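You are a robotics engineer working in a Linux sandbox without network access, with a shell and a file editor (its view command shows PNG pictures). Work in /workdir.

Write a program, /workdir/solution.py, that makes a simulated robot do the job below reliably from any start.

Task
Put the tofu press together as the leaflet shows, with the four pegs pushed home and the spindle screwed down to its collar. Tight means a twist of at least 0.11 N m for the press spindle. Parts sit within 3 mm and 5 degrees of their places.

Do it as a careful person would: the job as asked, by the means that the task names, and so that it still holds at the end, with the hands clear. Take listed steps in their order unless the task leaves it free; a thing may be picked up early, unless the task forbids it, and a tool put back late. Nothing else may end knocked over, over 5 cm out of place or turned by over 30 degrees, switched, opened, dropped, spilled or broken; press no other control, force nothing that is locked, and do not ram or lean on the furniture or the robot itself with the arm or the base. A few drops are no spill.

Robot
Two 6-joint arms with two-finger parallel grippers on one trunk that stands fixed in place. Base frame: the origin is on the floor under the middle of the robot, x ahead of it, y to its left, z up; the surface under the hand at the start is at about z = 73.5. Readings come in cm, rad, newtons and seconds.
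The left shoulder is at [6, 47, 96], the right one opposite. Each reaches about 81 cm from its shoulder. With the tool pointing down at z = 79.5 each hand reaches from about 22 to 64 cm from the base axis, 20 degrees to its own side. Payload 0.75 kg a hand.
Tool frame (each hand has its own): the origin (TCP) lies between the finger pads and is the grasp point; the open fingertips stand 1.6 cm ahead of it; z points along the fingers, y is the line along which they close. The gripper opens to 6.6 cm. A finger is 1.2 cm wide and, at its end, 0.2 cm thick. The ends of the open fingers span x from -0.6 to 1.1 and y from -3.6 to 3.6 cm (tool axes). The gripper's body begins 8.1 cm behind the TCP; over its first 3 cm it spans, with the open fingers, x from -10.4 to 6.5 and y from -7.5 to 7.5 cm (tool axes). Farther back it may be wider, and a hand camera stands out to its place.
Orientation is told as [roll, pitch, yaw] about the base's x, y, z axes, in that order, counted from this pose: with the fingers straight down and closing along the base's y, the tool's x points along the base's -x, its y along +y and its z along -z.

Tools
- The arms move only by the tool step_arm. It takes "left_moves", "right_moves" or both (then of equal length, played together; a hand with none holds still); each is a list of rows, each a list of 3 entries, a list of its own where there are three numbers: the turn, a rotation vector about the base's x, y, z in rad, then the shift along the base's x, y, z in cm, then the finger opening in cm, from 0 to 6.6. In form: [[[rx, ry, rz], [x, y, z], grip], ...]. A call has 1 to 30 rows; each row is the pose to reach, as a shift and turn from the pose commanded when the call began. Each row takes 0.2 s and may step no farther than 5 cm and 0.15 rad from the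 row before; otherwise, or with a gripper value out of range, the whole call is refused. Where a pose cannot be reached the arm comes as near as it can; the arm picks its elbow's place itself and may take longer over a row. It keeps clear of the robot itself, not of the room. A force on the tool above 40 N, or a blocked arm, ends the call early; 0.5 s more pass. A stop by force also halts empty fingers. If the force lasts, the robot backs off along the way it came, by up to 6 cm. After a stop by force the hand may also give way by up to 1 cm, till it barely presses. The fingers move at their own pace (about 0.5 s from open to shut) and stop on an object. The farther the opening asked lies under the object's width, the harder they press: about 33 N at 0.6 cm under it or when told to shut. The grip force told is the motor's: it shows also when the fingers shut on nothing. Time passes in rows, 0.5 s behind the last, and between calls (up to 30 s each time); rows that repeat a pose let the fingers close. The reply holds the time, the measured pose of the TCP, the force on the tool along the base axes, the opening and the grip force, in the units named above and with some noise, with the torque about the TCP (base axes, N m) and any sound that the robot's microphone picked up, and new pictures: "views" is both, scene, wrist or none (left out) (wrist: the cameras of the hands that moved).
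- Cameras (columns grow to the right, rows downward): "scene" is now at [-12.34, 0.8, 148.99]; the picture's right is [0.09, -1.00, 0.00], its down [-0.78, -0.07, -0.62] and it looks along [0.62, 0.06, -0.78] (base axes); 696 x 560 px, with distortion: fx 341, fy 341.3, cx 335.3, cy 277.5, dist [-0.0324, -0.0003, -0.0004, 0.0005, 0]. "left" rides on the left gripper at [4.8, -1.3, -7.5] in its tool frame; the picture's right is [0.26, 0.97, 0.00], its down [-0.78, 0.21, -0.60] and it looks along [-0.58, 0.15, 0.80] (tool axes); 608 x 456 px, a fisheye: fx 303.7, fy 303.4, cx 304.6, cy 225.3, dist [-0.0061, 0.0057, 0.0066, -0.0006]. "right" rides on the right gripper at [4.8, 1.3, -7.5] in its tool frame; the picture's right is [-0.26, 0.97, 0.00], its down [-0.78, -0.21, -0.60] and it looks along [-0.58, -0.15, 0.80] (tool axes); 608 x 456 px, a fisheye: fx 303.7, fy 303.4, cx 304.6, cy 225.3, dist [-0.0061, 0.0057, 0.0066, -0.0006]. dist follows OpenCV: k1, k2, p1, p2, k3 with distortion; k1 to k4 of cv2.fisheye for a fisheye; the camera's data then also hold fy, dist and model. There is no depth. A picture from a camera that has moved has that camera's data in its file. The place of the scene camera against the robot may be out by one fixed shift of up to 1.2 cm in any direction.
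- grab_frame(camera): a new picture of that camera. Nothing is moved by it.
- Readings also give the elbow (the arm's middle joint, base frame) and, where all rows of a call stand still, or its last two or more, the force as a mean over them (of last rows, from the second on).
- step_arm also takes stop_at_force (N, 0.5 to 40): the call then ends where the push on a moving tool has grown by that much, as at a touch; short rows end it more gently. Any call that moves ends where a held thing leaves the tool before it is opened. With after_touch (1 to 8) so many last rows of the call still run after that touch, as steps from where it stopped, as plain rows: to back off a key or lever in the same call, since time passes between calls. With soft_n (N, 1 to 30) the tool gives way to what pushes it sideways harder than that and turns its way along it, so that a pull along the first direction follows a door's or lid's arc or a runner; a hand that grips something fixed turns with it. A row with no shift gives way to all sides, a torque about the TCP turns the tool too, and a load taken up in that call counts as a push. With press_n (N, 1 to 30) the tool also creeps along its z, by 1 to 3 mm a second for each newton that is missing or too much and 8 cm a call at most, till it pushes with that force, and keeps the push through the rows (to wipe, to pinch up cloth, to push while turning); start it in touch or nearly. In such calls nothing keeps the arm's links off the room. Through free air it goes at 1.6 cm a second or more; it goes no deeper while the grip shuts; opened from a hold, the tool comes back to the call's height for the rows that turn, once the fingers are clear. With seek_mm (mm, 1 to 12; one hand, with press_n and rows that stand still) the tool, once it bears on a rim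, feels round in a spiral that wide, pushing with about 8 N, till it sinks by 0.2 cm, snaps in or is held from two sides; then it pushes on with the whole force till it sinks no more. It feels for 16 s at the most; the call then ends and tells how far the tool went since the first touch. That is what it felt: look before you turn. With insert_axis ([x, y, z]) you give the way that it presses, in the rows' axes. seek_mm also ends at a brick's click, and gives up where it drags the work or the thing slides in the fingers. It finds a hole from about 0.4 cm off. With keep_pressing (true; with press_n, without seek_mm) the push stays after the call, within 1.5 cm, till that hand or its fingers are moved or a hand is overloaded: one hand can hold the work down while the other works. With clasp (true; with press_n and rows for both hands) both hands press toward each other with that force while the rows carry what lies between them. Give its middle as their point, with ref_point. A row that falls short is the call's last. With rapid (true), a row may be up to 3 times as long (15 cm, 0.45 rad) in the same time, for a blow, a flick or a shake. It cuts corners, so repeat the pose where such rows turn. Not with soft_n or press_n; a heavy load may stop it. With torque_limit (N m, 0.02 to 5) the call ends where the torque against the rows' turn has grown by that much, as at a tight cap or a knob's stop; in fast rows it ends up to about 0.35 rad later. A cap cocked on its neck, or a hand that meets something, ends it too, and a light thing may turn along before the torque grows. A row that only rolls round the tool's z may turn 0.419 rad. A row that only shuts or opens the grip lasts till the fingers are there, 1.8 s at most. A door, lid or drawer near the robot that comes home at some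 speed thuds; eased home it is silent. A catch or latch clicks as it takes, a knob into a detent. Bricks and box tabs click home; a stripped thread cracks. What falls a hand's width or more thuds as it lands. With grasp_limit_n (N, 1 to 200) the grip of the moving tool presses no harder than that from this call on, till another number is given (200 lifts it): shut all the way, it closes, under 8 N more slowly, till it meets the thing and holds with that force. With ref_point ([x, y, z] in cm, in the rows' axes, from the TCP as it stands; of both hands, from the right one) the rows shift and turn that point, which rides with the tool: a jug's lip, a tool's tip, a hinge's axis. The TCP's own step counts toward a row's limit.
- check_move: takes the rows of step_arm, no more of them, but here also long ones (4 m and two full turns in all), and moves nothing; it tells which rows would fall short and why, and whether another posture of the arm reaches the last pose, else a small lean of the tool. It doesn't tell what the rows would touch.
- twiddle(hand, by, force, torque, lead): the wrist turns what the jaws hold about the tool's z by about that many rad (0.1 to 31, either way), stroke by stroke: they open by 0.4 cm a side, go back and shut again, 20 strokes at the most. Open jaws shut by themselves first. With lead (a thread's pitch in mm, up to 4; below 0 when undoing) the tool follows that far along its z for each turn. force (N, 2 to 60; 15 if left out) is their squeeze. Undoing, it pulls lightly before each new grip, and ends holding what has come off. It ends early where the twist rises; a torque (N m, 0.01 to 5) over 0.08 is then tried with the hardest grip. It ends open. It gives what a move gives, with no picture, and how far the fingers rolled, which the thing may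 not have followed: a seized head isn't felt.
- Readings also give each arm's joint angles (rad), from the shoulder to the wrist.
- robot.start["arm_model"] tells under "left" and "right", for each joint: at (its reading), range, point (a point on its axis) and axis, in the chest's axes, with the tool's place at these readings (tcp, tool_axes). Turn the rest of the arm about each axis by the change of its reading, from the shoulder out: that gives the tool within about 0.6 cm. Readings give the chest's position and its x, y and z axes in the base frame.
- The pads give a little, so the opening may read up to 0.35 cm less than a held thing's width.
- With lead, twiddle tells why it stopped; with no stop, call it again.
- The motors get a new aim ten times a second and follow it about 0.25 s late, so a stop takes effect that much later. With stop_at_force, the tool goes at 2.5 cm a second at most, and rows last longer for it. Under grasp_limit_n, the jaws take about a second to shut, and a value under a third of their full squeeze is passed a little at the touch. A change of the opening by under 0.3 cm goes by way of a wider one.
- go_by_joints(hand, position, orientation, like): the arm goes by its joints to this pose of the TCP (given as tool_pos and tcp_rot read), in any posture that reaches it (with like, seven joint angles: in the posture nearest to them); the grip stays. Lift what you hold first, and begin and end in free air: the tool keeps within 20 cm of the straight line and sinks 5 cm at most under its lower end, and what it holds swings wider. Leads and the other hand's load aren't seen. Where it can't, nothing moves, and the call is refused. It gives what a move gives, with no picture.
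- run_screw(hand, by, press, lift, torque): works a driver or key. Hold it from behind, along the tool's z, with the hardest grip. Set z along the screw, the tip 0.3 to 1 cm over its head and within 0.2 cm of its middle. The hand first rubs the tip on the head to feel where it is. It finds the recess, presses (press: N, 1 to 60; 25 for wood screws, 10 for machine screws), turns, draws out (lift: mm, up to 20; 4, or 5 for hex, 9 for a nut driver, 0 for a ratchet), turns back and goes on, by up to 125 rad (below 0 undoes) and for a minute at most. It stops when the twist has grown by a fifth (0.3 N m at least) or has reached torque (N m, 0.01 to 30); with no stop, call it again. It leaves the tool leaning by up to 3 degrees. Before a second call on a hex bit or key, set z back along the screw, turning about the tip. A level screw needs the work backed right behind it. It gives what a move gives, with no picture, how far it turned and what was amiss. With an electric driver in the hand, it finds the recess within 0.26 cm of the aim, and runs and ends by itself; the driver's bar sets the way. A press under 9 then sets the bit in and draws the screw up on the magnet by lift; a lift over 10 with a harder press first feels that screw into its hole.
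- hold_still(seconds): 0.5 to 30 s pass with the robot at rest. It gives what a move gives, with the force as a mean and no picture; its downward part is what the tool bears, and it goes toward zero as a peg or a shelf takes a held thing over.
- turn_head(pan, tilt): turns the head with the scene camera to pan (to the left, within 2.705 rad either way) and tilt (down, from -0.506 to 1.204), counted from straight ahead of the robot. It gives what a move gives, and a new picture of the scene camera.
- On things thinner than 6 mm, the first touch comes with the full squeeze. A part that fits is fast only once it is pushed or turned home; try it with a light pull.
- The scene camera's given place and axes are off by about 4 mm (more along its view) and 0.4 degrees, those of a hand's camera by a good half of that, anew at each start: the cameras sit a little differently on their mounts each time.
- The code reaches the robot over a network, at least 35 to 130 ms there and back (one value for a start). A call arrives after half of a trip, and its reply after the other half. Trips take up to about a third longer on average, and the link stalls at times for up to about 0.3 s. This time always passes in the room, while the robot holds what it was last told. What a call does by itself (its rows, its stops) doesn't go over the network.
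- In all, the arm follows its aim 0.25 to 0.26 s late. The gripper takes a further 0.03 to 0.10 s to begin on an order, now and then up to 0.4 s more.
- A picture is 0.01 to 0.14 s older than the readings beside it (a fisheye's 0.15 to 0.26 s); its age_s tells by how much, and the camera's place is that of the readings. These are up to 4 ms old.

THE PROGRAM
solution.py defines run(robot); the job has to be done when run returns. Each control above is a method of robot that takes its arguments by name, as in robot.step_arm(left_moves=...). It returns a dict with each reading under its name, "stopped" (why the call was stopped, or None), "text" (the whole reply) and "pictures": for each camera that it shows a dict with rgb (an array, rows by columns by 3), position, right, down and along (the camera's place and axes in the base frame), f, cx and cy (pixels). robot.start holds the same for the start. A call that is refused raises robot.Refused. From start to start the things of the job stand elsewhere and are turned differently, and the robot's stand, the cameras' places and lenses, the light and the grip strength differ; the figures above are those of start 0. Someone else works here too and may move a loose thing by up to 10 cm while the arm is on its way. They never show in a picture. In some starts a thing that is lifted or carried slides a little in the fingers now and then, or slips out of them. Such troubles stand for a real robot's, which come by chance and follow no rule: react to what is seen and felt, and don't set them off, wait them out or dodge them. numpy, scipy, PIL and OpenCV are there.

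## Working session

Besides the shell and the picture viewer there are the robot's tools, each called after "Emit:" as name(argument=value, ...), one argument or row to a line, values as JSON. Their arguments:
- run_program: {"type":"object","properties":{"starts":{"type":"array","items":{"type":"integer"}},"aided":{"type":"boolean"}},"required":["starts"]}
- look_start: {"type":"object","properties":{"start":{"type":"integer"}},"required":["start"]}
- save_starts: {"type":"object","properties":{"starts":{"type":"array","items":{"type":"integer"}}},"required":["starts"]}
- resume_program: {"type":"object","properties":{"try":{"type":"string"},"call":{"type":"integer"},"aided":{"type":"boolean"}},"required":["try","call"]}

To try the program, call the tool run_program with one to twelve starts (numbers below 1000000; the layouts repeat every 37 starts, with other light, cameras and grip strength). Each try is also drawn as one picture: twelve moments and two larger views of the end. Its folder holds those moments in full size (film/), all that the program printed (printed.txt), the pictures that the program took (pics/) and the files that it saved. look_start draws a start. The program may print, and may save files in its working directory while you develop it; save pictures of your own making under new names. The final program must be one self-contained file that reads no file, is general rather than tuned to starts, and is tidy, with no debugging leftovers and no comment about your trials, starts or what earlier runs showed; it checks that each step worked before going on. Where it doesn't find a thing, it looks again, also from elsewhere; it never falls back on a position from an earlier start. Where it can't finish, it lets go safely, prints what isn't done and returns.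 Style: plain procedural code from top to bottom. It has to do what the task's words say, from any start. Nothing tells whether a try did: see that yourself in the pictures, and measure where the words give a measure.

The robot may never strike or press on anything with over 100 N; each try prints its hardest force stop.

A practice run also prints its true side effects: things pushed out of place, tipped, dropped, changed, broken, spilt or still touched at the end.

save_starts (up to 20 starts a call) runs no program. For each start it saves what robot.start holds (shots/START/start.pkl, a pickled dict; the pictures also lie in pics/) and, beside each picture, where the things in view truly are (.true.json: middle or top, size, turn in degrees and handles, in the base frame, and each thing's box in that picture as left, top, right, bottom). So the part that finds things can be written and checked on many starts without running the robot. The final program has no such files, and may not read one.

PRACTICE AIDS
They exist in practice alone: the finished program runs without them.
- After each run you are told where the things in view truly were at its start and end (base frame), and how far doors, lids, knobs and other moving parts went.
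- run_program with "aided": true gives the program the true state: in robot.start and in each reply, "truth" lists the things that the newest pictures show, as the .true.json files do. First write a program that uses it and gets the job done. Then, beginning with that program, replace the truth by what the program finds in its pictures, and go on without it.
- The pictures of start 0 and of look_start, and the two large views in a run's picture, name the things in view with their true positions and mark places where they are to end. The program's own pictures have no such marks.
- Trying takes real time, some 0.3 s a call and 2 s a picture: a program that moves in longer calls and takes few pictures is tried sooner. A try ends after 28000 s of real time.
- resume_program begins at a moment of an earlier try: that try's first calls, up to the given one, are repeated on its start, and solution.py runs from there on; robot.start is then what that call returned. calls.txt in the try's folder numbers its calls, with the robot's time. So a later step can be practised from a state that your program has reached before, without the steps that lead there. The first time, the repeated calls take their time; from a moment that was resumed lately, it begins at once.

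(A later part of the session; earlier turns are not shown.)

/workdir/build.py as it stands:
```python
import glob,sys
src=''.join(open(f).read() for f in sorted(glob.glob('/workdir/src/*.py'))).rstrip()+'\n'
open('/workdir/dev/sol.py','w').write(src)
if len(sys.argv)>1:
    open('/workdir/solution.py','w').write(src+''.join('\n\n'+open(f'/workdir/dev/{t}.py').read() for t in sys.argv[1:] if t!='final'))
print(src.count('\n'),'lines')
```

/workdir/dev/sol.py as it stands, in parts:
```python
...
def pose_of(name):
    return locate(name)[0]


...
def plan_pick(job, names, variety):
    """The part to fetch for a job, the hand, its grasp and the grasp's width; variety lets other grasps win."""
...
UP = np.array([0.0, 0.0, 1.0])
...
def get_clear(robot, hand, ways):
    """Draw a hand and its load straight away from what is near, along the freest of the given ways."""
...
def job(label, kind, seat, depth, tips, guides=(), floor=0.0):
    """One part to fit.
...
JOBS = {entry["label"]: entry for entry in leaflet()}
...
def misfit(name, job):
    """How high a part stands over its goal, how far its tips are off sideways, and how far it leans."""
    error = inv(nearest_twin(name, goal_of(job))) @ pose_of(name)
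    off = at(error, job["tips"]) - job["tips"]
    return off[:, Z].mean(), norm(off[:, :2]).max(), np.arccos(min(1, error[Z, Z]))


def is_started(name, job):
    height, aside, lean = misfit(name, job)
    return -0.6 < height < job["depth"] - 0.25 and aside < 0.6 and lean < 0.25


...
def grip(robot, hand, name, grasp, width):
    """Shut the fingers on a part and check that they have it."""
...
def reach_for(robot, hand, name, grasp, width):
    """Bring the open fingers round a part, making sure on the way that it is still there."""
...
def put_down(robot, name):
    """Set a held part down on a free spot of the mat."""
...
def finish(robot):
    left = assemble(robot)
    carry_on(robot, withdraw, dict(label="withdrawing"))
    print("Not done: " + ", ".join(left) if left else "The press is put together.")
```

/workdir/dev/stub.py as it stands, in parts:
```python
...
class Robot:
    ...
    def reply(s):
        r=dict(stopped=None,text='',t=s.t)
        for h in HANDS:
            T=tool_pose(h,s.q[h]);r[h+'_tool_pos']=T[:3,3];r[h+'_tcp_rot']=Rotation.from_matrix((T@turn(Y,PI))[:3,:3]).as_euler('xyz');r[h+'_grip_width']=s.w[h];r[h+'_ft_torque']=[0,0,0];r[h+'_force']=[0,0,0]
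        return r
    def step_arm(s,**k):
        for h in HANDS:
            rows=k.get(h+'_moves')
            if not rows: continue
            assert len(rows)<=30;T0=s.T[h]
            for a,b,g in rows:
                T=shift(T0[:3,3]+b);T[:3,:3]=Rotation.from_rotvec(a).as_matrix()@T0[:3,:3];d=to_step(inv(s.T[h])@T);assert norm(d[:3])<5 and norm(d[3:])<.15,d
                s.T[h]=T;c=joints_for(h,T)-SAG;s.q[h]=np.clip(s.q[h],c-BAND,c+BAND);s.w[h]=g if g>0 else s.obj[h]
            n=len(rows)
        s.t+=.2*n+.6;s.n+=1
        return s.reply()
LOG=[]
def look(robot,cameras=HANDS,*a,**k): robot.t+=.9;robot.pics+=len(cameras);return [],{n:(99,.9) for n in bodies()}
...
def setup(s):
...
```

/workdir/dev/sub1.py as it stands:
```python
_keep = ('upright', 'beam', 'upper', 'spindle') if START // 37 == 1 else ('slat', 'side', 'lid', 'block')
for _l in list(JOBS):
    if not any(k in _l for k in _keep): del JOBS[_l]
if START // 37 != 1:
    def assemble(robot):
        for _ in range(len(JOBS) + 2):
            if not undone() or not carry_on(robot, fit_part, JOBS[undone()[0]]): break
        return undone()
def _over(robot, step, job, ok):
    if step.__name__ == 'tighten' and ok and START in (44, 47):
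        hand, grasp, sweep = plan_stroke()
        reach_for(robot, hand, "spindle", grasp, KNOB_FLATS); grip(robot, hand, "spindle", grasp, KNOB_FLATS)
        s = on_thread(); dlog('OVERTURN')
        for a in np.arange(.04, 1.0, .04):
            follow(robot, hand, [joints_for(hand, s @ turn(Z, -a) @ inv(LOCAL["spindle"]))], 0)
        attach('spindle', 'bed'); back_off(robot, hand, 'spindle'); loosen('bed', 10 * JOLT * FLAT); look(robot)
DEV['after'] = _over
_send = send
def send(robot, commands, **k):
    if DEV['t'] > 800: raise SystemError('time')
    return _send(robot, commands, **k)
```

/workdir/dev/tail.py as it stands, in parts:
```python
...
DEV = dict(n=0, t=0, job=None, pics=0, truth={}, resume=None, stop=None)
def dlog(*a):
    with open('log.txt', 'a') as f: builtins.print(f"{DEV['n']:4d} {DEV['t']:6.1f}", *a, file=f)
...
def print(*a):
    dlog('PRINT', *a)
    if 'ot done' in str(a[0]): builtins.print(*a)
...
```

```bash
cd /workdir/dev && python - <<'EOF'
p='/workdir/dev/stub.py';s=open(p).read()
s=s.replace("        return s.reply()\nLOG","        return dict(s.reply(),stopped='twist' if 'torque_limit' in k and misfit('spindle',JOBS['spindle'])[0]<.05 else None)\nLOG")
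open(p,'w').write(s)
EOF
cat > t5.py <<'EOF'
from stub import *
import sol
r=setup(7)
for l in list(JOBS):
    if not any(k in l for k in ('upright','beam','spindle')): del JOBS[l]
os.makedirs('/tmp/x_start44',exist_ok=True);os.chdir('/tmp/x_start44');os.system('rm -f *')
exec(open('/workdir/dev/tail.py').read(),sol.__dict__)
exec(open('/workdir/dev/sub1.py').read(),sol.__dict__)
class S(sol.Spy):
    obj=r.obj;t=0;pics=0
sp=S(r)
n,h,g,w=plan_pick(dict(JOBS['beam']),['beam'],0);sol.reach_for(sp,h,n,g,w);sol.grip(sp,h,n,g,w);get_clear(sp,h,[UP]);t=time.time();put_down(sp,n);print(time.time()-t,pose_of(n))
sol.finish(sp);print(r.t,LOG)
EOF
python t5.py; tail -n 70 /tmp/x_start44/log.txt | cut -c1-170 | awk 'NR<25 || NR>62'
```

```text
1.45955228805542 [[-0.    1.   -0.   32.46]
 [-1.   -0.    0.   23.17]
 [ 0.    0.    1.   74.4 ]
 [ 0.    0.    0.    1.  ]]
413.4000000000004 ['L29', 'R80', '>79', 'R49', '>50', 'L0', 'R62', '>60', 'R40', '>39', 'L30', 'L30', 'L30', 'L30', 'L30', 'L30', 'L30', 'L30', 'L30', 'L30', 'L30', 'L30', 'L30', 'L30', 'L30', 'L30', 'L30', 'L30', 'L30', 'L30', 'L30', 'L30', 'L30', '>30', 'L30', '>30']
 161  315.6 carry_on.tighten l n10 e[-0.  0.  0.] F[0, 0, 0] M[0, 0, 0] w6.6 mis[0.   0.   0.55][ 0.  0. -0.]
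 162  316.6 GRIP left spindle w 3.88 3.88 at [-0.02  0.03  8.27] z [ 0.25 -0.43 -0.87] tilt 30 off [-0. -0.  0.  0. -0. -0.]
 163  319.0 carry_on.tighten l n9 e[-0.  0.  0.] F[0, 0, 0] M[0, 0, 0] w3.88 mis[-0.    0.    0.47][ 0.  0. -0.]
 164  320.0 LOOK  0.0s bed:99/0.90 spindle:99/0.90 bed [ -8.5    0.   -90.01]  mis[0.   0.   0.47][ 0.  0. -0.]
 165  322.6 carry_on.tighten l n10 e[ 0. -0. -0.] F[0, 0, 0] M[0, 0, 0] w6.6 mis[0.   0.   0.47][ 0.  0. -0.]
 166  323.6 GRIP left spindle w 3.88 3.88 at [-0.02  0.03  8.27] z [ 0.25 -0.43 -0.87] tilt 30 off [ 0.  0. -0. -0.  0. -0.]
 167  326.0 carry_on.tighten l n9 e[-0. -0.  0.] F[0, 0, 0] M[0, 0, 0] w3.88 mis[-0.    0.    0.39][ 0.  0. -0.]
 168  327.0 LOOK  0.0s bed:99/0.90 spindle:99/0.90 bed [ -8.5    0.   -90.01]  mis[-0.   -0.    0.39][ 0.  0. -0.]
 169  329.6 carry_on.tighten l n10 e[-0. -0.  0.] F[0, 0, 0] M[0, 0, 0] w6.6 mis[0.   0.   0.39][ 0.  0. -0.]
 170  330.6 GRIP left spindle w 3.88 3.88 at [-0.02  0.03  8.27] z [ 0.25 -0.43 -0.87] tilt 30 off [ 0.  0.  0. -0. -0.  0.]
 171  333.0 carry_on.tighten l n9 e[ 0.  0. -0.] F[0, 0, 0] M[0, 0, 0] w3.88 mis[-0.   0.   0.3][ 0.  0. -0.]
 172  334.0 LOOK  0.0s bed:99/0.90 spindle:99/0.90 bed [ -8.5    0.   -90.01]  mis[-0.   0.   0.3][ 0.  0. -0.]
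 173  336.6 carry_on.tighten l n10 e[ 0.  0. -0.] F[0, 0, 0] M[0, 0, 0] w6.6 mis[0.  0.  0.3][ 0.  0. -0.]
 174  337.6 GRIP left spindle w 3.88 3.88 at [-0.02  0.03  8.27] z [ 0.25 -0.43 -0.87] tilt 30 off [ 0.  0.  0.  0. -0. -0.]
 175  340.0 carry_on.tighten l n9 e[-0.  0. -0.] F[0, 0, 0] M[0, 0, 0] w3.88 mis[-0.    0.    0.22][ 0.  0. -0.]
 176  341.0 LOOK  0.0s bed:99/0.90 spindle:99/0.90 bed [ -8.5    0.   -90.01]  mis[-0.   -0.    0.22][ 0.  0. -0.]
 177  343.6 carry_on.tighten l n10 e[-0. -0.  0.] F[0, 0, 0] M[0, 0, 0] w6.6 mis[0.   0.   0.22][ 0.  0. -0.]
 178  344.6 GRIP left spindle w 3.88 3.88 at [-0.02  0.03  8.27] z [ 0.25 -0.43 -0.87] tilt 30 off [-0.  0.  0. -0. -0. -0.]
 179  349.4 carry_on.tighten l n21 e[-0.  0. -0.] F[0, 0, 0] M[0, 0, 0] w3.88 mis[-0.    0.    0.14][ 0.  0. -0.]
 180  350.4 LOOK  0.0s bed:99/0.90 spindle:99/0.90 bed [ -8.5    0.   -90.01]  mis[-0.   -0.    0.14][ 0.  0. -0.]
 181  353.0 carry_on.tighten l n10 e[0. 0. 0.] F[0, 0, 0] M[0, 0, 0] w6.6 mis[0.   0.   0.14][ 0.  0. -0.]
 182  354.0 GRIP left spindle w 3.88 3.88 at [-0.02  0.03  8.27] z [ 0.25 -0.43 -0.87] tilt 30 off [ 0.  0. -0.  0.  0.  0.]
 183  358.8 carry_on.tighten l n21 e[ 0.  0. -0.] F[0, 0, 0] M[0, 0, 0] w3.88 mis[-0.    0.    0.05][ 0.  0. -0.]
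 184  359.8 LOOK  0.0s bed:99/0.90 spindle:99/0.90 bed [ -8.5    0.   -90.01]  mis[ 0.   -0.    0.05][ 0.  0. -0.]
 221  405.8 carry_on._over l n1 e[ 0.05 -0.04  0.11] F[0, 0, 0] M[0, 0, 0] w3.88 mis[0.13 0.03 0.4 ][-0.1 -0.6  9.8]
 222  406.6 carry_on._over l n1 e[ 0.05 -0.05  0.12] F[0, 0, 0] M[0, 0, 0] w3.88 mis[0.14 0.03 0.4 ][-0.1 -0.6  7.5]
 223  407.4 carry_on._over l n1 e[ 0.05 -0.05  0.12] F[0, 0, 0] M[0, 0, 0] w3.88 mis[0.15 0.03 0.41][-0.2 -0.7  5.2]
 225  409.8 get_clear.glide l n4 e[ 0.09 -0.03  0.1 ] F[0, 0, 0] M[0, 0, 0] w6.6 mis[0.15 0.03 0.41][-0.2 -0.7  5.2]
 225  409.8 LOOK  0.0s bed:99/0.90 spindle:99/0.90 bed [ -8.5  -0.  -90. ]  mis[0.15 0.03 0.81][-0.2 -0.7  5.2]
 225  409.8 JOB withdraw withdrawing
 226  413.4 withdraw.travel l n15 e[ 0.19 -0.21 -0.02] F[0, 0, 0] M[0, 0, 0] w6.6
 226  413.4 PRINT The press is put together.
```

```bash
cd /workdir && cat >> dev/sub1.py <<'EOF'
_push = push_in
def push_in(robot, name, job, aside):
    ok = _push(robot, name, job, aside)
    if not ok and name == 'spindle' and is_started(name, job):
        job['floor'] = misfit(name, job)[0]; dlog('FLOOR', job['floor']); return True
    DEV['fails'] = 0 if ok else DEV.get('fails', 0) + 1
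    if DEV['fails'] > 5: raise SystemError('fails')
    return ok
EOF
sed -i "s/> 800/> 700/" dev/sub1.py; python build.py tail sub1
```

```text
1793 lines
```

Emit:
run_program(
  starts=[44,40,47,43,81,77,84,82],
  aided=true,
)

```text
start 44: the program ran to its end; ended at 321 s after 334 calls; force stops 0; side effects: none; picture: runs/009_start44/film.png
truly, at the start (base frame, cm): press bed middle [48.0, 2.5, 77.5], turned -90.0 degrees; long mould side middle [46.0, 43.5, 78.0], turned 0.0 degrees; short mould side middle [46.0, 34.5, 78.0], turned 0.0 degrees; drain slat middle [65.3, -13.9, 75.5], turned -40.0 degrees; press upright middle [31.5, -39.1, 83.5], turned -15.0 degrees; long mould side middle [46.0, 39.0, 78.0], turned 0.0 degrees; short mould side middle [46.0, 30.0, 78.0], turned 0.0 degrees; drain slat middle [45.3, -19.7, 75.5], turned -40.0 degrees; press upright middle [36.6, -37.7, 83.5], turned -76.0 degrees; locking peg middle [34.7, -17.5, 76.4], turned -90.0 degrees; locking peg middle [34.7, -22.5, 76.4], turned -90.0 degrees; locking peg middle [34.7, -27.5, 76.4], turned -90.0 degrees; locking peg middle [34.7, -32.5, 76.4], turned -90.0 degrees; press lid middle [32.8, -0.5, 77.3], turned 1.0 degrees; round pressure block middle [42.2, -39.1, 76.7], turned 169.0 degrees; press beam middle [60.9, 14.2, 75.8], turned -92.0 degrees
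truly, at the end (base frame, cm): press bed middle [48.0, 2.6, 77.5], turned -90.0 degrees; long mould side middle [46.0, 43.5, 78.0], turned 0.0 degrees; short mould side middle [46.0, 34.5, 78.0], turned 0.0 degrees; drain slat middle [65.3, -13.9, 75.5], turned -40.0 degrees; press upright middle [47.9, -8.9, 85.5], turned 90.0 degrees; long mould side middle [46.0, 39.0, 78.0], turned 0.0 degrees; short mould side middle [46.0, 30.0, 78.0], turned 0.0 degrees; drain slat middle [45.3, -19.7, 75.5], turned -40.0 degrees; press upright middle [48.1, 14.1, 85.5], turned 90.0 degrees; locking peg middle [34.7, -17.4, 76.4], turned -92.0 degrees; locking peg middle [34.7, -22.4, 76.4], turned -92.0 degrees; locking peg middle [34.7, -27.4, 76.4], turned -92.0 degrees; locking peg middle [34.7, -32.4, 76.4], turned -92.0 degrees; press lid middle [32.8, -0.5, 77.3], turned 1.0 degrees; round pressure block middle [42.2, -39.1, 76.7], turned 169.0 degrees; press beam middle [60.9, 14.2, 75.8], turned -92.0 degrees
Not done: beam, upper left peg, upper right peg, spindle, screwing the spindle down

start 40: the program ran to its end; ended at 555 s after 557 calls; force stops 0; side effects: none; picture: runs/009_start40/film.png
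truly, at the start (base frame, cm): press bed middle [48.0, 7.5, 77.5], turned -90.0 degrees; long mould side middle [46.0, 48.5, 78.0], turned 0.0 degrees; short mould side middle [46.0, 39.5, 78.0], turned 0.0 degrees; drain slat middle [45.5, -23.1, 75.5], turned 73.0 degrees; press upright middle [31.5, -3.1, 83.5], turned 8.0 degrees; long mould side middle [46.0, 44.0, 78.0], turned 0.0 degrees; short mould side middle [46.0, 35.0, 78.0], turned 0.0 degrees; drain slat middle [31.1, -34.0, 75.5], turned 9.0 degrees; press upright middle [62.8, -32.6, 83.5], turned 167.0 degrees; locking peg middle [34.7, -12.5, 76.4], turned -90.0 degrees; locking peg middle [34.7, -17.5, 76.4], turned -90.0 degrees; locking peg middle [34.7, -22.5, 76.4], turned -90.0 degrees; locking peg middle [34.7, -27.5, 76.4], turned -90.0 degrees; press lid middle [32.3, 11.3, 77.3], turned 103.0 degrees; round pressure block middle [63.5, -10.9, 76.7], turned 20.0 degrees; press beam middle [46.0, 28.0, 75.8], turned 0.0 degrees
truly, at the end (base frame, cm): press bed middle [49.1, 7.3, 77.5], turned -88.0 degrees; long mould side middle [46.0, 48.5, 78.0], turned 0.0 degrees; short mould side middle [46.0, 39.5, 78.0], turned 0.0 degrees; drain slat middle [45.5, -23.1, 75.5], turned 73.0 degrees; press upright middle [48.7, 18.8, 85.5], turned 92.0 degrees; long mould side middle [46.0, 44.0, 78.0], turned 0.0 degrees; short mould side middle [46.0, 35.0, 78.0], turned 0.0 degrees; drain slat middle [31.1, -34.0, 75.5], turned 9.0 degrees; press upright middle [49.4, -4.2, 85.5], turned -88.0 degrees; locking peg middle [48.7, -4.1, 92.4], turned -91.0 degrees; locking peg middle [34.7, -17.4, 76.4], turned -92.0 degrees; locking peg middle [34.7, -22.4, 76.4], turned -92.0 degrees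; locking peg middle [48.0, 18.7, 92.4], turned 91.0 degrees; press lid middle [32.3, 11.3, 77.3], turned 103.0 degrees; round pressure block middle [63.5, -10.9, 76.7], turned 20.0 degrees; press beam middle [49.1, 7.4, 90.8], turned -88.0 degrees
Not done: spindle, screwing the spindle down

start 47: the program ran to its end; ended at 615 s after 549 calls; force stops 0; side effects: none; picture: runs/009_start47/film.png
truly, at the start (base frame, cm): press bed middle [48.0, 12.5, 77.5], turned -90.0 degrees; long mould side middle [46.0, 53.5, 78.0], turned 0.0 degrees; short mould side middle [46.0, 44.5, 78.0], turned 0.0 degrees; drain slat middle [63.3, 6.3, 75.5], turned -120.0 degrees; press upright middle [50.0, -8.8, 83.5], turned -117.0 degrees; long mould side middle [46.0, 49.0, 78.0], turned 0.0 degrees; short mould side middle [46.0, 40.0, 78.0], turned 0.0 degrees; drain slat middle [65.4, -13.5, 75.5], turned 85.0 degrees; press upright middle [51.1, -24.4, 83.5], turned 177.0 degrees; locking peg middle [34.7, -7.5, 76.4], turned -90.0 degrees; locking peg middle [34.7, -12.5, 76.4], turned -90.0 degrees; locking peg middle [34.7, -17.5, 76.4], turned -90.0 degrees; locking peg middle [34.7, -22.5, 76.4], turned -90.0 degrees; press lid middle [33.2, 14.9, 77.3], turned -85.0 degrees; round pressure block middle [42.1, -16.4, 76.7], turned 43.0 degrees; press beam middle [46.0, 33.0, 75.8], turned 0.0 degrees
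truly, at the end (base frame, cm): press bed middle [48.0, 12.5, 77.5], turned -90.0 degrees; long mould side middle [46.0, 53.5, 78.0], turned 0.0 degrees; short mould side middle [46.0, 44.5, 78.0], turned 0.0 degrees; drain slat middle [63.3, 6.3, 75.5], turned -120.0 degrees; press upright middle [48.0, 24.0, 85.5], turned -90.0 degrees; long mould side middle [46.0, 49.0, 78.0], turned 0.0 degrees; short mould side middle [46.0, 40.0, 78.0], turned 0.0 degrees; drain slat middle [65.4, -13.5, 75.5], turned 85.0 degrees; press upright middle [48.0, 1.0, 85.5], turned -90.0 degrees; locking peg middle [47.2, 24.1, 92.4], turned 86.0 degrees; locking peg middle [47.2, 1.0, 92.4], turned 83.0 degrees; locking peg middle [34.7, -17.4, 76.4], turned -92.0 degrees; locking peg middle [34.7, -22.4, 76.4], turned -92.0 degrees; press lid middle [33.2, 14.9, 77.3], turned -85.0 degrees; round pressure block middle [42.1, -16.4, 76.7], turned 43.0 degrees; press beam middle [48.0, 12.5, 90.8], turned -90.0 degrees
Not done: screwing the spindle down

start 43: the program ran to its end; ended at 701 s after 623 calls; force stops 0; side effects: none; picture: runs/009_start43/film.png
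truly, at the start (base frame, cm): press bed middle [48.0, 2.5, 77.5], turned -90.0 degrees; long mould side middle [46.0, 43.5, 78.0], turned 0.0 degrees; short mould side middle [46.0, 34.5, 78.0], turned 0.0 degrees; drain slat middle [51.8, -37.6, 75.5], turned -14.0 degrees; press upright middle [65.8, -41.2, 83.5], turned 72.0 degrees; long mould side middle [46.0, 39.0, 78.0], turned 0.0 degrees; short mould side middle [46.0, 30.0, 78.0], turned 0.0 degrees; drain slat middle [37.7, -37.9, 75.5], turned -92.0 degrees; press upright middle [52.4, -20.3, 83.5], turned 113.0 degrees; locking peg middle [34.7, -17.5, 76.4], turned -90.0 degrees; locking peg middle [34.7, -22.5, 76.4], turned -90.0 degrees; locking peg middle [34.7, -27.5, 76.4], turned -90.0 degrees; locking peg middle [34.7, -32.5, 76.4], turned -90.0 degrees; press lid middle [33.8, 2.5, 77.3], turned -90.0 degrees; round pressure block middle [61.4, -30.4, 76.7], turned -42.0 degrees; press beam middle [46.0, 23.0, 75.8], turned 0.0 degrees
truly, at the end (base frame, cm): press bed middle [48.0, 2.5, 77.5], turned -90.0 degrees; long mould side middle [46.0, 43.5, 78.0], turned 0.0 degrees; short mould side middle [46.0, 34.5, 78.0], turned 0.0 degrees; drain slat middle [51.8, -37.6, 75.5], turned -14.0 degrees; press upright middle [48.0, 14.0, 85.5], turned 90.0 degrees; long mould side middle [46.0, 39.0, 78.0], turned 0.0 degrees; short mould side middle [46.0, 30.0, 78.0], turned 0.0 degrees; drain slat middle [37.7, -37.9, 75.5], turned -92.0 degrees; press upright middle [48.0, -9.0, 85.5], turned 90.0 degrees; locking peg middle [47.2, -9.0, 92.4], turned 84.0 degrees; locking peg middle [34.7, -22.4, 76.4], turned -92.0 degrees; locking peg middle [34.7, -27.4, 76.4], turned -92.0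 degrees; locking peg middle [47.0, 14.0, 92.4], turned 95.0 degrees; press lid middle [33.8, 2.5, 77.3], turned -90.0 degrees; round pressure block middle [61.4, -30.4, 76.7], turned -42.0 degrees; press beam middle [48.0, 2.4, 90.8], turned 90.0 degrees
"solution.py", line 1890, in send
    if DEV['t'] > 700: raise SystemError('time')
                       ^^^^^^^^^^^^^^^^^^^^^^^^^
SystemError: time

start 81: the program ran to its end; ended at 467 s after 472 calls; force stops 0; side effects: tp long1 is still touched; picture: runs/009_start81/film.png
truly, at the start (base frame, cm): press bed middle [48.0, 2.5, 77.5], turned -90.0 degrees; long mould side middle [46.0, 43.5, 78.0], turned 0.0 degrees; short mould side middle [46.0, 34.5, 78.0], turned 0.0 degrees; drain slat middle [65.3, -13.9, 75.5], turned -40.0 degrees; press upright middle [31.5, -39.1, 83.5], turned -15.0 degrees; long mould side middle [46.0, 39.0, 78.0], turned 0.0 degrees; short mould side middle [46.0, 30.0, 78.0], turned 0.0 degrees; drain slat middle [45.3, -19.7, 75.5], turned -40.0 degrees; press upright middle [36.6, -37.7, 83.5], turned -76.0 degrees; locking peg middle [34.7, -17.5, 76.4], turned -90.0 degrees; locking peg middle [34.7, -22.5, 76.4], turned -90.0 degrees; locking peg middle [34.7, -27.5, 76.4], turned -90.0 degrees; locking peg middle [34.7, -32.5, 76.4], turned -90.0 degrees; press lid middle [32.8, -0.5, 77.3], turned 1.0 degrees; round pressure block middle [42.2, -39.1, 76.7], turned 169.0 degrees; press beam middle [60.9, 14.2, 75.8], turned -92.0 degrees
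truly, at the end (base frame, cm): press bed middle [48.0, 2.5, 77.5], turned -90.0 degrees; long mould side middle [53.1, 2.4, 79.7], turned 90.0 degrees; short mould side middle [46.0, 34.5, 78.0], turned 0.0 degrees; drain slat middle [48.0, -0.7, 77.5], turned -90.0 degrees; press upright middle [31.5, -39.1, 83.5], turned -15.0 degrees; long mould side middle [43.1, 2.4, 80.4], turned 90.0 degrees; short mould side middle [46.0, 30.0, 78.0], turned 0.0 degrees; drain slat middle [48.0, 5.6, 77.5], turned -90.0 degrees; press upright middle [36.6, -37.7, 83.5], turned -76.0 degrees; locking peg middle [34.7, -17.4, 76.4], turned -92.0 degrees; locking peg middle [34.7, -22.4, 76.4], turned -92.0 degrees; locking peg middle [34.7, -27.4, 76.4], turned -92.0 degrees; locking peg middle [34.7, -32.4, 76.4], turned -92.0 degrees; press lid middle [32.8, -0.5, 77.3], turned 1.0 degrees; press beam middle [60.9, 14.2, 75.8], turned -92.0 degrees; press spindle middle [65.1, -35.6, 79.0], turned -147.0 degrees
py", line 1898, in push_in
    if DEV['fails'] > 5: raise SystemError('fails')
                         ^^^^^^^^^^^^^^^^^^^^^^^^^^
SystemError: fails

start 77: the program ran to its end; ended at 343 s after 328 calls; force stops 0; side effects: tp long0 is still touched; picture: runs/009_start77/film.png
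truly, at the start (base frame, cm): press bed middle [48.0, 7.5, 77.5], turned -90.0 degrees; long mould side middle [46.0, 48.5, 78.0], turned 0.0 degrees; short mould side middle [46.0, 39.5, 78.0], turned 0.0 degrees; drain slat middle [45.5, -23.1, 75.5], turned 73.0 degrees; press upright middle [31.5, -3.1, 83.5], turned 8.0 degrees; long mould side middle [46.0, 44.0, 78.0], turned 0.0 degrees; short mould side middle [46.0, 35.0, 78.0], turned 0.0 degrees; drain slat middle [31.1, -34.0, 75.5], turned 9.0 degrees; press upright middle [62.8, -32.6, 83.5], turned 167.0 degrees; locking peg middle [34.7, -12.5, 76.4], turned -90.0 degrees; locking peg middle [34.7, -17.5, 76.4], turned -90.0 degrees; locking peg middle [34.7, -22.5, 76.4], turned -90.0 degrees; locking peg middle [34.7, -27.5, 76.4], turned -90.0 degrees; press lid middle [32.3, 11.3, 77.3], turned 103.0 degrees; round pressure block middle [63.5, -10.9, 76.7], turned 20.0 degrees; press beam middle [46.0, 28.0, 75.8], turned 0.0 degrees
truly, at the end (base frame, cm): press bed middle [48.0, 7.5, 77.5], turned -90.0 degrees; long mould side middle [53.4, 7.5, 80.4], turned 90.0 degrees; short mould side middle [46.0, 39.5, 78.0], turned 0.0 degrees; drain slat middle [48.0, 10.6, 77.5], turned -90.0 degrees; press upright middle [31.5, -3.1, 83.5], turned 8.0 degrees; long mould side middle [46.0, 44.0, 78.0], turned 0.0 degrees; short mould side middle [46.0, 35.0, 78.0], turned 0.0 degrees; drain slat middle [47.9, 4.5, 77.5], turned 90.0 degrees; press upright middle [62.8, -32.6, 83.5], turned 167.0 degrees; locking peg middle [34.7, -12.4, 76.4], turned -92.0 degrees; locking peg middle [34.7, -17.4, 76.4], turned -92.0 degrees; locking peg middle [34.7, -22.4, 76.4], turned -92.0 degrees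; locking peg middle [34.7, -27.4, 76.4], turned -92.0 degrees; press lid middle [32.3, 11.3, 77.3], turned 103.0 degrees; round pressure block middle [63.5, -10.9, 76.7], turned 20.0 degrees; press beam middle [46.0, 28.0, 75.8], turned 0.0 degrees
py", line 1898, in push_in
    if DEV['fails'] > 5: raise SystemError('fails')
                         ^^^^^^^^^^^^^^^^^^^^^^^^^^
SystemError: fails

start 84: the program ran to its end; ended at 126 s after 107 calls; force stops 0; side effects: none; picture: runs/009_start84/film.png
truly, at the start (base frame, cm): press bed middle [48.0, 12.5, 77.5], turned -90.0 degrees; long mould side middle [46.0, 53.5, 78.0], turned 0.0 degrees; short mould side middle [46.0, 44.5, 78.0], turned 0.0 degrees; drain slat middle [63.3, 6.3, 75.5], turned -120.0 degrees; press upright middle [50.0, -8.8, 83.5], turned -117.0 degrees; long mould side middle [46.0, 49.0, 78.0], turned 0.0 degrees; short mould side middle [46.0, 40.0, 78.0], turned 0.0 degrees; drain slat middle [65.4, -13.5, 75.5], turned 85.0 degrees; press upright middle [51.1, -24.4, 83.5], turned 177.0 degrees; locking peg middle [34.7, -7.5, 76.4], turned -90.0 degrees; locking peg middle [34.7, -12.5, 76.4], turned -90.0 degrees; locking peg middle [34.7, -17.5, 76.4], turned -90.0 degrees; locking peg middle [34.7, -22.5, 76.4], turned -90.0 degrees; press lid middle [33.2, 14.9, 77.3], turned -85.0 degrees; round pressure block middle [42.1, -16.4, 76.7], turned 43.0 degrees; press beam middle [46.0, 33.0, 75.8], turned 0.0 degrees
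truly, at the end (base frame, cm): press bed middle [48.0, 12.5, 77.5], turned -90.0 degrees; long mould side middle [46.0, 53.5, 78.0], turned 0.0 degrees; short mould side middle [46.0, 44.5, 78.0], turned 0.0 degrees; drain slat middle [48.1, 15.5, 77.5], turned -90.0 degrees; press upright middle [50.0, -8.8, 83.5], turned -117.0 degrees; long mould side middle [46.0, 49.0, 78.0], turned 0.0 degrees; short mould side middle [46.0, 40.0, 78.0], turned 0.0 degrees; drain slat middle [65.4, -13.5, 75.5], turned 85.0 degrees; press upright middle [51.1, -24.4, 83.5], turned 177.0 degrees; locking peg middle [34.7, -7.5, 76.4], turned -90.0 degrees; locking peg middle [34.7, -12.5, 76.4], turned -90.0 degrees; locking peg middle [34.7, -17.5, 76.4], turned -90.0 degrees; locking peg middle [34.7, -22.5, 76.4], turned -90.0 degrees; press lid middle [33.2, 14.9, 77.3], turned -85.0 degrees; round pressure block middle [42.1, -16.4, 76.7], turned 43.0 degrees; press beam middle [46.0, 33.0, 75.8], turned 0.0 degrees
Not done: right slat, far long side, near long side, left short side, right short side, lid, block

start 82: the program ran to its end; ended at 577 s after 566 calls; force stops 0; side effects: none; picture: runs/009_start82/film.png
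truly, at the start (base frame, cm): press bed middle [48.0, 2.5, 77.5], turned -90.0 degrees; long mould side middle [46.0, 43.5, 78.0], turned 0.0 degrees; short mould side middle [46.0, 34.5, 78.0], turned 0.0 degrees; drain slat middle [45.0, -18.5, 75.5], turned -90.0 degrees; press upright middle [67.2, -20.8, 83.5], turned -52.0 degrees; long mould side middle [46.0, 39.0, 78.0], turned 0.0 degrees; short mould side middle [46.0, 30.0, 78.0], turned 0.0 degrees; drain slat middle [47.9, -27.6, 75.5], turned 158.0 degrees; press upright middle [53.2, -16.0, 83.5], turned -143.0 degrees; locking peg middle [34.7, -17.5, 76.4], turned -90.0 degrees; locking peg middle [34.7, -22.5, 76.4], turned -90.0 degrees; locking peg middle [34.7, -27.5, 76.4], turned -90.0 degrees; locking peg middle [34.7, -32.5, 76.4], turned -90.0 degrees; press lid middle [33.7, 5.8, 77.3], turned 88.0 degrees; round pressure block middle [30.3, -12.2, 76.7], turned -55.0 degrees; press beam middle [46.0, 23.0, 75.8], turned 0.0 degrees
truly, at the end (base frame, cm): press bed middle [48.0, 2.5, 77.5], turned -90.0 degrees; long mould side middle [53.0, 2.5, 79.7], turned 91.0 degrees; short mould side middle [48.0, 9.0, 79.7], turned 0.0 degrees; press upright middle [67.2, -20.8, 83.5], turned -52.0 degrees; long mould side middle [42.9, 2.4, 79.7], turned -90.0 degrees; short mould side middle [48.1, -4.1, 79.7], turned -180.0 degrees; press upright middle [53.2, -16.0, 83.5], turned -143.0 degrees; locking peg middle [34.7, -17.4, 76.4], turned -92.0 degrees; locking peg middle [34.7, -22.4, 76.4], turned -92.0 degrees; locking peg middle [34.7, -27.4, 76.4], turned -92.0 degrees; locking peg middle [34.7, -32.4, 76.4], turned -92.0 degrees; press lid middle [48.2, 2.3, 80.9], turned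 91.0 degrees; round pressure block middle [48.2, 2.3, 84.5], turned -61.0 degrees; press beam middle [46.0, 23.0, 75.8], turned 0.0 degrees; press spindle middle [63.3, -29.3, 79.0], turned 129.0 degrees
```

```bash
cd /workdir/runs; for s in 44 40 47 43 81 77 84 82; do echo "== $s"; grep -E "PRINT|JOB|END|TEXT|FLOOR" 009_start$s/log.txt | cut -c1-130 | uniq -f2 | sed 's/JOB fit_part//' | tr -s ' ' | tr '\n' ';'; echo; done
```

```text
== 44
 25 38.1 left upright; 213 202.8 right upright; 329 305.2 beam; 329 305.2 PRINT beam: no hand can grip the beam; 331 307.3 JOB withdraw withdrawing; 334 321.4 PRINT Not done: beam, upper left peg, upper right peg, spindle, screwing the spindle down; 334 321.4 END 2 wall 1138 cpu 22;
== 40
 25 37.3 left upright; 81 91.3 right upright; 165 165.1 beam; 210 209.5 upper left peg; 304 298.4 upper right peg; 435 423.5 PRINT upper right peg: the left arm cannot reach; 477 467.6 PRINT upper right peg: the right hand missed the peg; 554 542.3 spindle; 554 542.3 PRINT spindle: no hand can grip the spindle; 555 543.8 JOB withdraw withdrawing; 557 554.8 PRINT Not done: spindle, screwing the spindle down; 557 554.8 END 5 wall 1853 cpu 46;
== 47
 25 42.1 left upright; 118 124.9 right upright; 176 184.6 beam; 225 238.8 upper left peg; 287 307.2 upper right peg; 349 374.6 spindle; 361 392.4 PRINT spindle: the right hand missed the spindle; 434 466.6 upper left peg; 459 496.3 JOB tighten spindle; 485 546.8 PRINT spindle: the left hand missed the spindle; 548 610.2 JOB withdraw withdrawing; 549 614.6 PRINT Not done: screwing the spindle down; 549 614.6 END 6 wall 1821 cpu 43;
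== 43
 25 41.5 left upright; 85 109.0 right upright; 238 234.7 beam; 303 299.7 upper left peg; 371 374.4 upper right peg; 466 483.2 spindle; 511 529.0 JOB tighten spindle; tight = not undone() and carry_on(robot, tighten, JOBS["spindle"]); 623 700.6 END 6 wall 2265 cpu 46;
== 81
 25 38.8 left slat; 88 114.8 right slat; 126 160.1 far long side; 279 289.8 near long side; 441 435.4 PRINT near long side: the near long side does not go in; if not undone() or not carry_on(robot, fit_part, JOBS[undone()[0]]): break; 472 466.6 END 3 wall 1456 cpu 27;
== 77
 25 40.0 left slat; 88 117.4 right slat; 138 170.8 far long side; 298 316.8 PRINT far long side: the far long side does not go in; if not undone() or not carry_on(robot, fit_part, JOBS[undone()[0]]): break; 328 342.6 END 2 wall 1197 cpu 44;
== 84
 25 39.0 left slat; 101 111.7 right slat; 101 111.7 PRINT right slat: no hand can grip the slat; 105 116.0 JOB withdraw withdrawing; 107 125.9 PRINT Not done: right slat, far long side, near long side, left short side, right short side, lid, block; 107 125.9 END 1 wall 349 cpu 12;
== 82
 25 37.3 left slat; 137 145.6 right slat; 175 189.0 far long side; 277 281.5 near long side; 328 338.7 left short side; 392 392.1 right short side; 457 459.7 lid; 519 516.3 block; 564 566.5 JOB withdraw withdrawing; 566 576.5 PRINT The press is put together.; 566 576.5 END 8 wall 1874 cpu 38;
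```

```bash
cd /workdir/runs; cat > /workdir/dev/lg <<'EOF'
#!/bin/bash
# lg run from to [grep]
awk -v a=$2 -v b=$3 '$1>=a && $1<=b' /workdir/runs/$1/log.txt | grep -E "${4:-.}" | tr -s ' ' | sed 's/\[ /[/g; s/ \]/]/g; s/, /,/g; s/ M\[[^]]*\]//; s/ w[0-9.]* mis/ mis/' | cut -c1-${W:-170}
EOF
chmod +x /workdir/dev/lg; /workdir/dev/lg 009_start44 25 120
```

```text
 25 38.1 LOOK l 0.1s bed:314/0.71 bed [-8.51 -0. 89.97] 
 25 38.1 SURVEY 5.2s {'mat': [57.0,1.9,74.9,1.0],'bed': [48.5,2.0,74.9,1.0],'beam': [61.6,13.6,74.9,1.0],'long side 1': [46.9,43.1,75.2,1.0],'long side 2': [46.9,38.6,75.
 25 38.1 JOB fit_part left upright
 27 50.7 reach_for.travel r n34 e[-0.14 -0.2 0.03] F[0.5,0.5,2.5] w4.2
 29 51.5 LOOK r 0.1s upright 1:66/0.66 upright 2:73/0.62 bed [-8.51 -0.01 89.97] 
 30 52.8 reach_for.settle r n3 e[-0.06 0.23 0.02] F[3.9,8.1,-4.8] w4.2
 31 53.9 reach_for.settle r n3 e[-0.01 0.07 0.01] F[4.2,7.2,-5.5] w4.2
 32 54.9 reach_for.glide r n2 e[0.08 0.06 -0.01] F[4.1,6.4,-5.2] w4.2
 34 55.8 LOOK r 0.1s upright 1:69/0.65 upright 2:50/0.60 bed [-8.51 -0.01 89.97] 
 35 56.9 reach_for.glide r n2 e[-0.01 -0.07 0.02] F[4.3,6.6,-5.9] w4.2
 36 57.8 GRIP right upright 1 w 1.94 2.0 at [0.64 -0. 14.81] z [-0.98 0. -0.17] tilt 79 off [-0.04 0. -0.06 -0. 0. -0.]
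 37 59.0 get_clear.glide r n3 e[-0.15 -0.05 -0.04] F[4.5,3.4,-6.8] w1.94
 38 65.8 travel.travel l n30 e[-0.21 -0.11 0.52] F[4.2,-2.0,4.4] w6.6
 40 75.7 fit_part.travel r n41 e[-0.37 0.11 -1.5] F[-13.1,-12.3,2.1] mis[0.46 -0.68 3.7][-1.2 -2.2 -0.1]
 41 82.0 watch.travel l n28 e[-0.3 0.57 -0.71] F[1.5,0.3,2.7] mis[0.46 -0.57 3.76][-1.2 -2.1 -0.2]
 44 82.8 LOOK lr 0.1s bed:260/0.76 upright 1:122/0.69 bed [-8.5 -0.02 90.02] mis[0.32 -0.67 4.08][-1.2 -1.6 -0.5]
 45 84.1 line_up.settle r n3 e[-0.01 0.07 -0.17] F[0.6,0.9,2.5] mis[0. -0.15 3.78][-0.5 -0.3 0.]
 46 85.3 line_up.settle r n3 e[0.06 -0.02 -0.46] F[2.8,2.7,2.4] mis[0.06 -0.01 3.49][-0.3 -0.1 0.1]
 47 86.4 line_up.settle r n3 e[0.01 -0.15 -0.38] F[4.1,4.1,1.4] mis[0.19 -0.03 3.56][-0.2 -0.2 -0.2]
 48 87.8 line_up.settle r n3 e[0.01 -0.11 -0.17] F[1.8,1.7,2.0] mis[0.11 0.01 3.78][0. -0. -0.2]
 51 88.5 LOOK lr 0.1s bed:279/0.77 upright 1:101/0.68 bed [-8.5 -0.02 90.03] mis[0. 0.05 3.75][0.2 0.3 -0.]
 52 89.9 line_up.settle r n3 e[-0.03 -0.02 0.01] F[3.0,3.1,3.1] mis[0.04 -0. 3.96][0.1 -0.1 0.1]
 55 90.7 LOOK lr 0.2s bed:282/0.77 upright 1:108/0.70 bed [-8.5 -0.03 90.03] mis[-0.15 -0.03 4.17][0.1 0.7 0.]
 56 92.1 line_up.settle r n3 e[0.05 -0.01 0.4] F[2.8,2.2,2.3] mis[-0.04 0.15 4.36][0.4 0.2 -0.2]
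 57 93.2 line_up.settle r n3 e[-0.17 0.3 -0.13] F[-12.6,-12.3,3.7] mis[-0.26 -0.38 3.82][-0.8 -0.2 0.4]
 58 94.4 line_up.settle r n3 e[0.13 0.01 0.03] F[2.1,2.7,1.3] mis[-0.08 0.17 3.98][0.2 0.2 0.]
 59 95.5 line_up.settle r n3 e[0.04 -0.1 0.12] F[-3.4,-1.4,3.3] mis[0.1 0.12 4.07][0.3 0. 0.]
 62 96.3 LOOK lr 0.2s bed:328/0.78 upright 1:99/0.71 upright 2:9/0.77 bed [-8.5 -0.03 90.] mis[0.22 0.28 3.85][0.1 0. -0.4]
 63 97.7 push_in.glide r n3 e[0.25 -0.16 0.89] F[-8.7,-9.0,5.9] mis[-0.02 0.43 3.84][0.7 0.7 -0.4]
 66 98.5 LOOK lr 0.2s bed:334/0.78 upright 1:101/0.74 upright 2:10/0.70 bed [-8.51 -0.05 90.] mis[0.12 0.43 3.83][0.7 -0.1 -0.1]
 67 99.6 place.glide r n1 e[0.14 -0.23 -0.75] F[-2.3,-2.6,-4.8] mis[0.38 0.04 3.85][-0.4 -0.6 -0.3]
 70 100.4 LOOK lr 0.2s bed:301/0.79 upright 1:104/0.70 bed [-8.5 -0.04 90.] mis[0.25 0.09 4.13][-0.2 -0.2 -0.1]
 71 101.8 line_up.settle r n3 e[-0.13 -0.2 -0.16] F[11.1,11.6,0.8] mis[0.05 -0.2 3.79][-0.4 0.5 -0.2]
 72 102.9 line_up.settle r n3 e[0.08 -0.09 -0.1] F[2.6,2.9,1.5] mis[0.17 0.27 3.85][0.6 -0.4 0.2]
 73 104.1 line_up.settle r n3 e[-0.02 0.11 -0.13] F[-8.5,-7.7,2.6] mis[0.02 -0.04 3.82][-0.2 -0.6 -0.2]
 74 105.2 line_up.settle r n3 e[-0.06 0.15 -0.15] F[10.6,11.1,1.5] mis[-0.22 -0.11 3.8][-0.3 0.2 -0.1]
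 77 106.0 LOOK lr 0.1s bed:283/0.77 upright 1:117/0.70 bed [-8.5 -0.04 90.01] mis[-0.34 -0.15 3.86][-0.3 0.7 -0.]
 78 107.4 line_up.settle r n3 e[-0.02 0. -0.41] F[2.7,2.6,1.9] mis[0.06 0.02 3.54][0. -0.3 0.]
 79 108.5 line_up.settle r n3 e[0. -0.03 -0.37] F[7.7,7.1,-0.7] mis[0.07 -0.05 3.58][-0.3 -0.2 -0.1]
 80 109.7 line_up.settle r n3 e[-0.03 0.07 0.31] F[-13.9,-11.9,1.9] mis[-0.12 0.06 4.26][0.3 0.1 0.2]
 81 110.9 line_up.settle r n3 e[0.05 -0.08 -0.11] F[6.6,7.2,-1.5] mis[0.13 0.05 3.84][-0.1 -0.3 0.1]
 84 111.7 LOOK lr 0.1s bed:300/0.77 upright 1:111/0.72 bed [-8.5 -0.04 90.02] mis[-0.11 0.13 3.9][-0. 0.7 -0.]
 85 113.1 line_up.settle r n3 e[0.1 -0.01 0.33] F[4.1,4.1,0.9] mis[-0.08 0.12 4.28][0. 0.3 -0.]
 86 114.2 line_up.settle r n3 e[0.18 -0.13 0.02] F[5.8,6.3,0.6] mis[0.18 0.28 3.97][0.3 -0.3 -0.2]
 87 115.4 line_up.settle r n3 e[-0.14 -0.01 0.03] F[2.9,2.9,1.8] mis[-0.05 -0.08 3.98][0.2 0.1 0.3]
 88 116.6 line_up.settle r n3 e[-0.13 0.11 -0.03] F[-6.4,-5.2,2.2] mis[-0.09 -0.15 3.92][-0.2 -0.2 0.]
 91 117.3 LOOK lr 0.2s bed:297/0.77 upright 1:111/0.71 bed [-8.5 -0.04 90.01] mis[-0.2 0.09 4.32][0.3 0.1 0.]
 92 118.9 push_in.glide r n4 e[0.03 0.04 0.93] F[2.9,3.5,3.4] mis[-0.24 0.13 3.89][0.3 0.7 0.1]
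 95 119.8 LOOK lr 0.2s bed:288/0.78 upright 1:110/0.72 bed [-8.5 -0.05 90.01] mis[-0.25 0.11 3.9][0.2 1. -0.1]
 96 120.8 place.glide r n1 e[0.01 -0.14 -0.4] F[1.9,1.1,-6.1] mis[0.2 -0. 4.2][-0.1 -0.3 -0.3]
 99 121.5 LOOK lr 0.1s bed:304/0.76 upright 1:101/0.71 bed [-8.49 -0.04 90.] mis[0.1 -0.05 4.4][-0.2 0. -0.2]
 100 122.9 line_up.settle r n3 e[-0.03 0.02 0.29] F[1.5,1.5,1.9] mis[-0.06 0.02 4.24][0.1 0.3 0.2]
 101 124.1 line_up.settle r n3 e[-0.12 0.06 -0.07] F[6.7,6.6,-0.7] mis[-0.04 -0.19 3.88][-0.3 0. 0.1]
 102 125.4 line_up.settle r n3 e[-0.04 -0.19 0.27] F[3.7,1.6,1.8] mis[0.19 0.06 4.22][0.3 0.1 -0.2]
 103 126.5 line_up.settle r n3 e[-0.2 -0.01 -0.05] F[-13.0,-12.5,3.8] mis[0.11 -0.28 3.9][-0.3 -0.3 0.]
 106 127.3 LOOK lr 0.2s bed:296/0.77 upright 1:106/0.72 bed [-8.49 -0.04 90.] mis[0.04 -0.1 3.94][-0.1 -0.2 -0.1]
 107 128.7 push_in.glide r n3 e[-0.03 0.04 -0.49] F[-12.3,-10.4,3.3] mis[0.12 -0.1 2.45][-0.3 -0.5 -0.1]
 110 129.7 LOOK lr 0.2s bed:291/0.76 upright 1:98/0.68 bed [-8.49 -0.04 90.02] mis[0.01 0.03 3.02][-0.2 -0.4 0.]
 111 131.1 push_in.glide r n3 e[0.18 0.12 -0.31] F[3.7,3.7,1.1] mis[-0.09 0.13 1.5][-0.2 -0.1 -0.2]
 114 131.9 LOOK lr 0.2s bed:291/0.78 upright 1:98/0.69 bed [-8.49 -0.04 90.01] mis[0.1 0.01 1.39][-0.7 -1. -0.3]
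 115 133.3 push_in.glide r n3 e[0.08 0.11 0.03] F[-1.0,0.0,2.7] mis[-0.17 0.13 0.22][0.2 0.2 -0.2]
 118 134.0 LOOK lr 0.1s bed:282/0.78 upright 1:102/0.67 bed [-8.49 -0.03 90.04] mis[-0.02 0.04 0.29][-0. -0.2 -0.3]
 119 135.2 push_in.glide r n2 e[0.09 0.12 0.67] F[-6.0,-5.4,6.2] mis[-0.28 0.12 0.27][0.1 0.6 -0.4]
```

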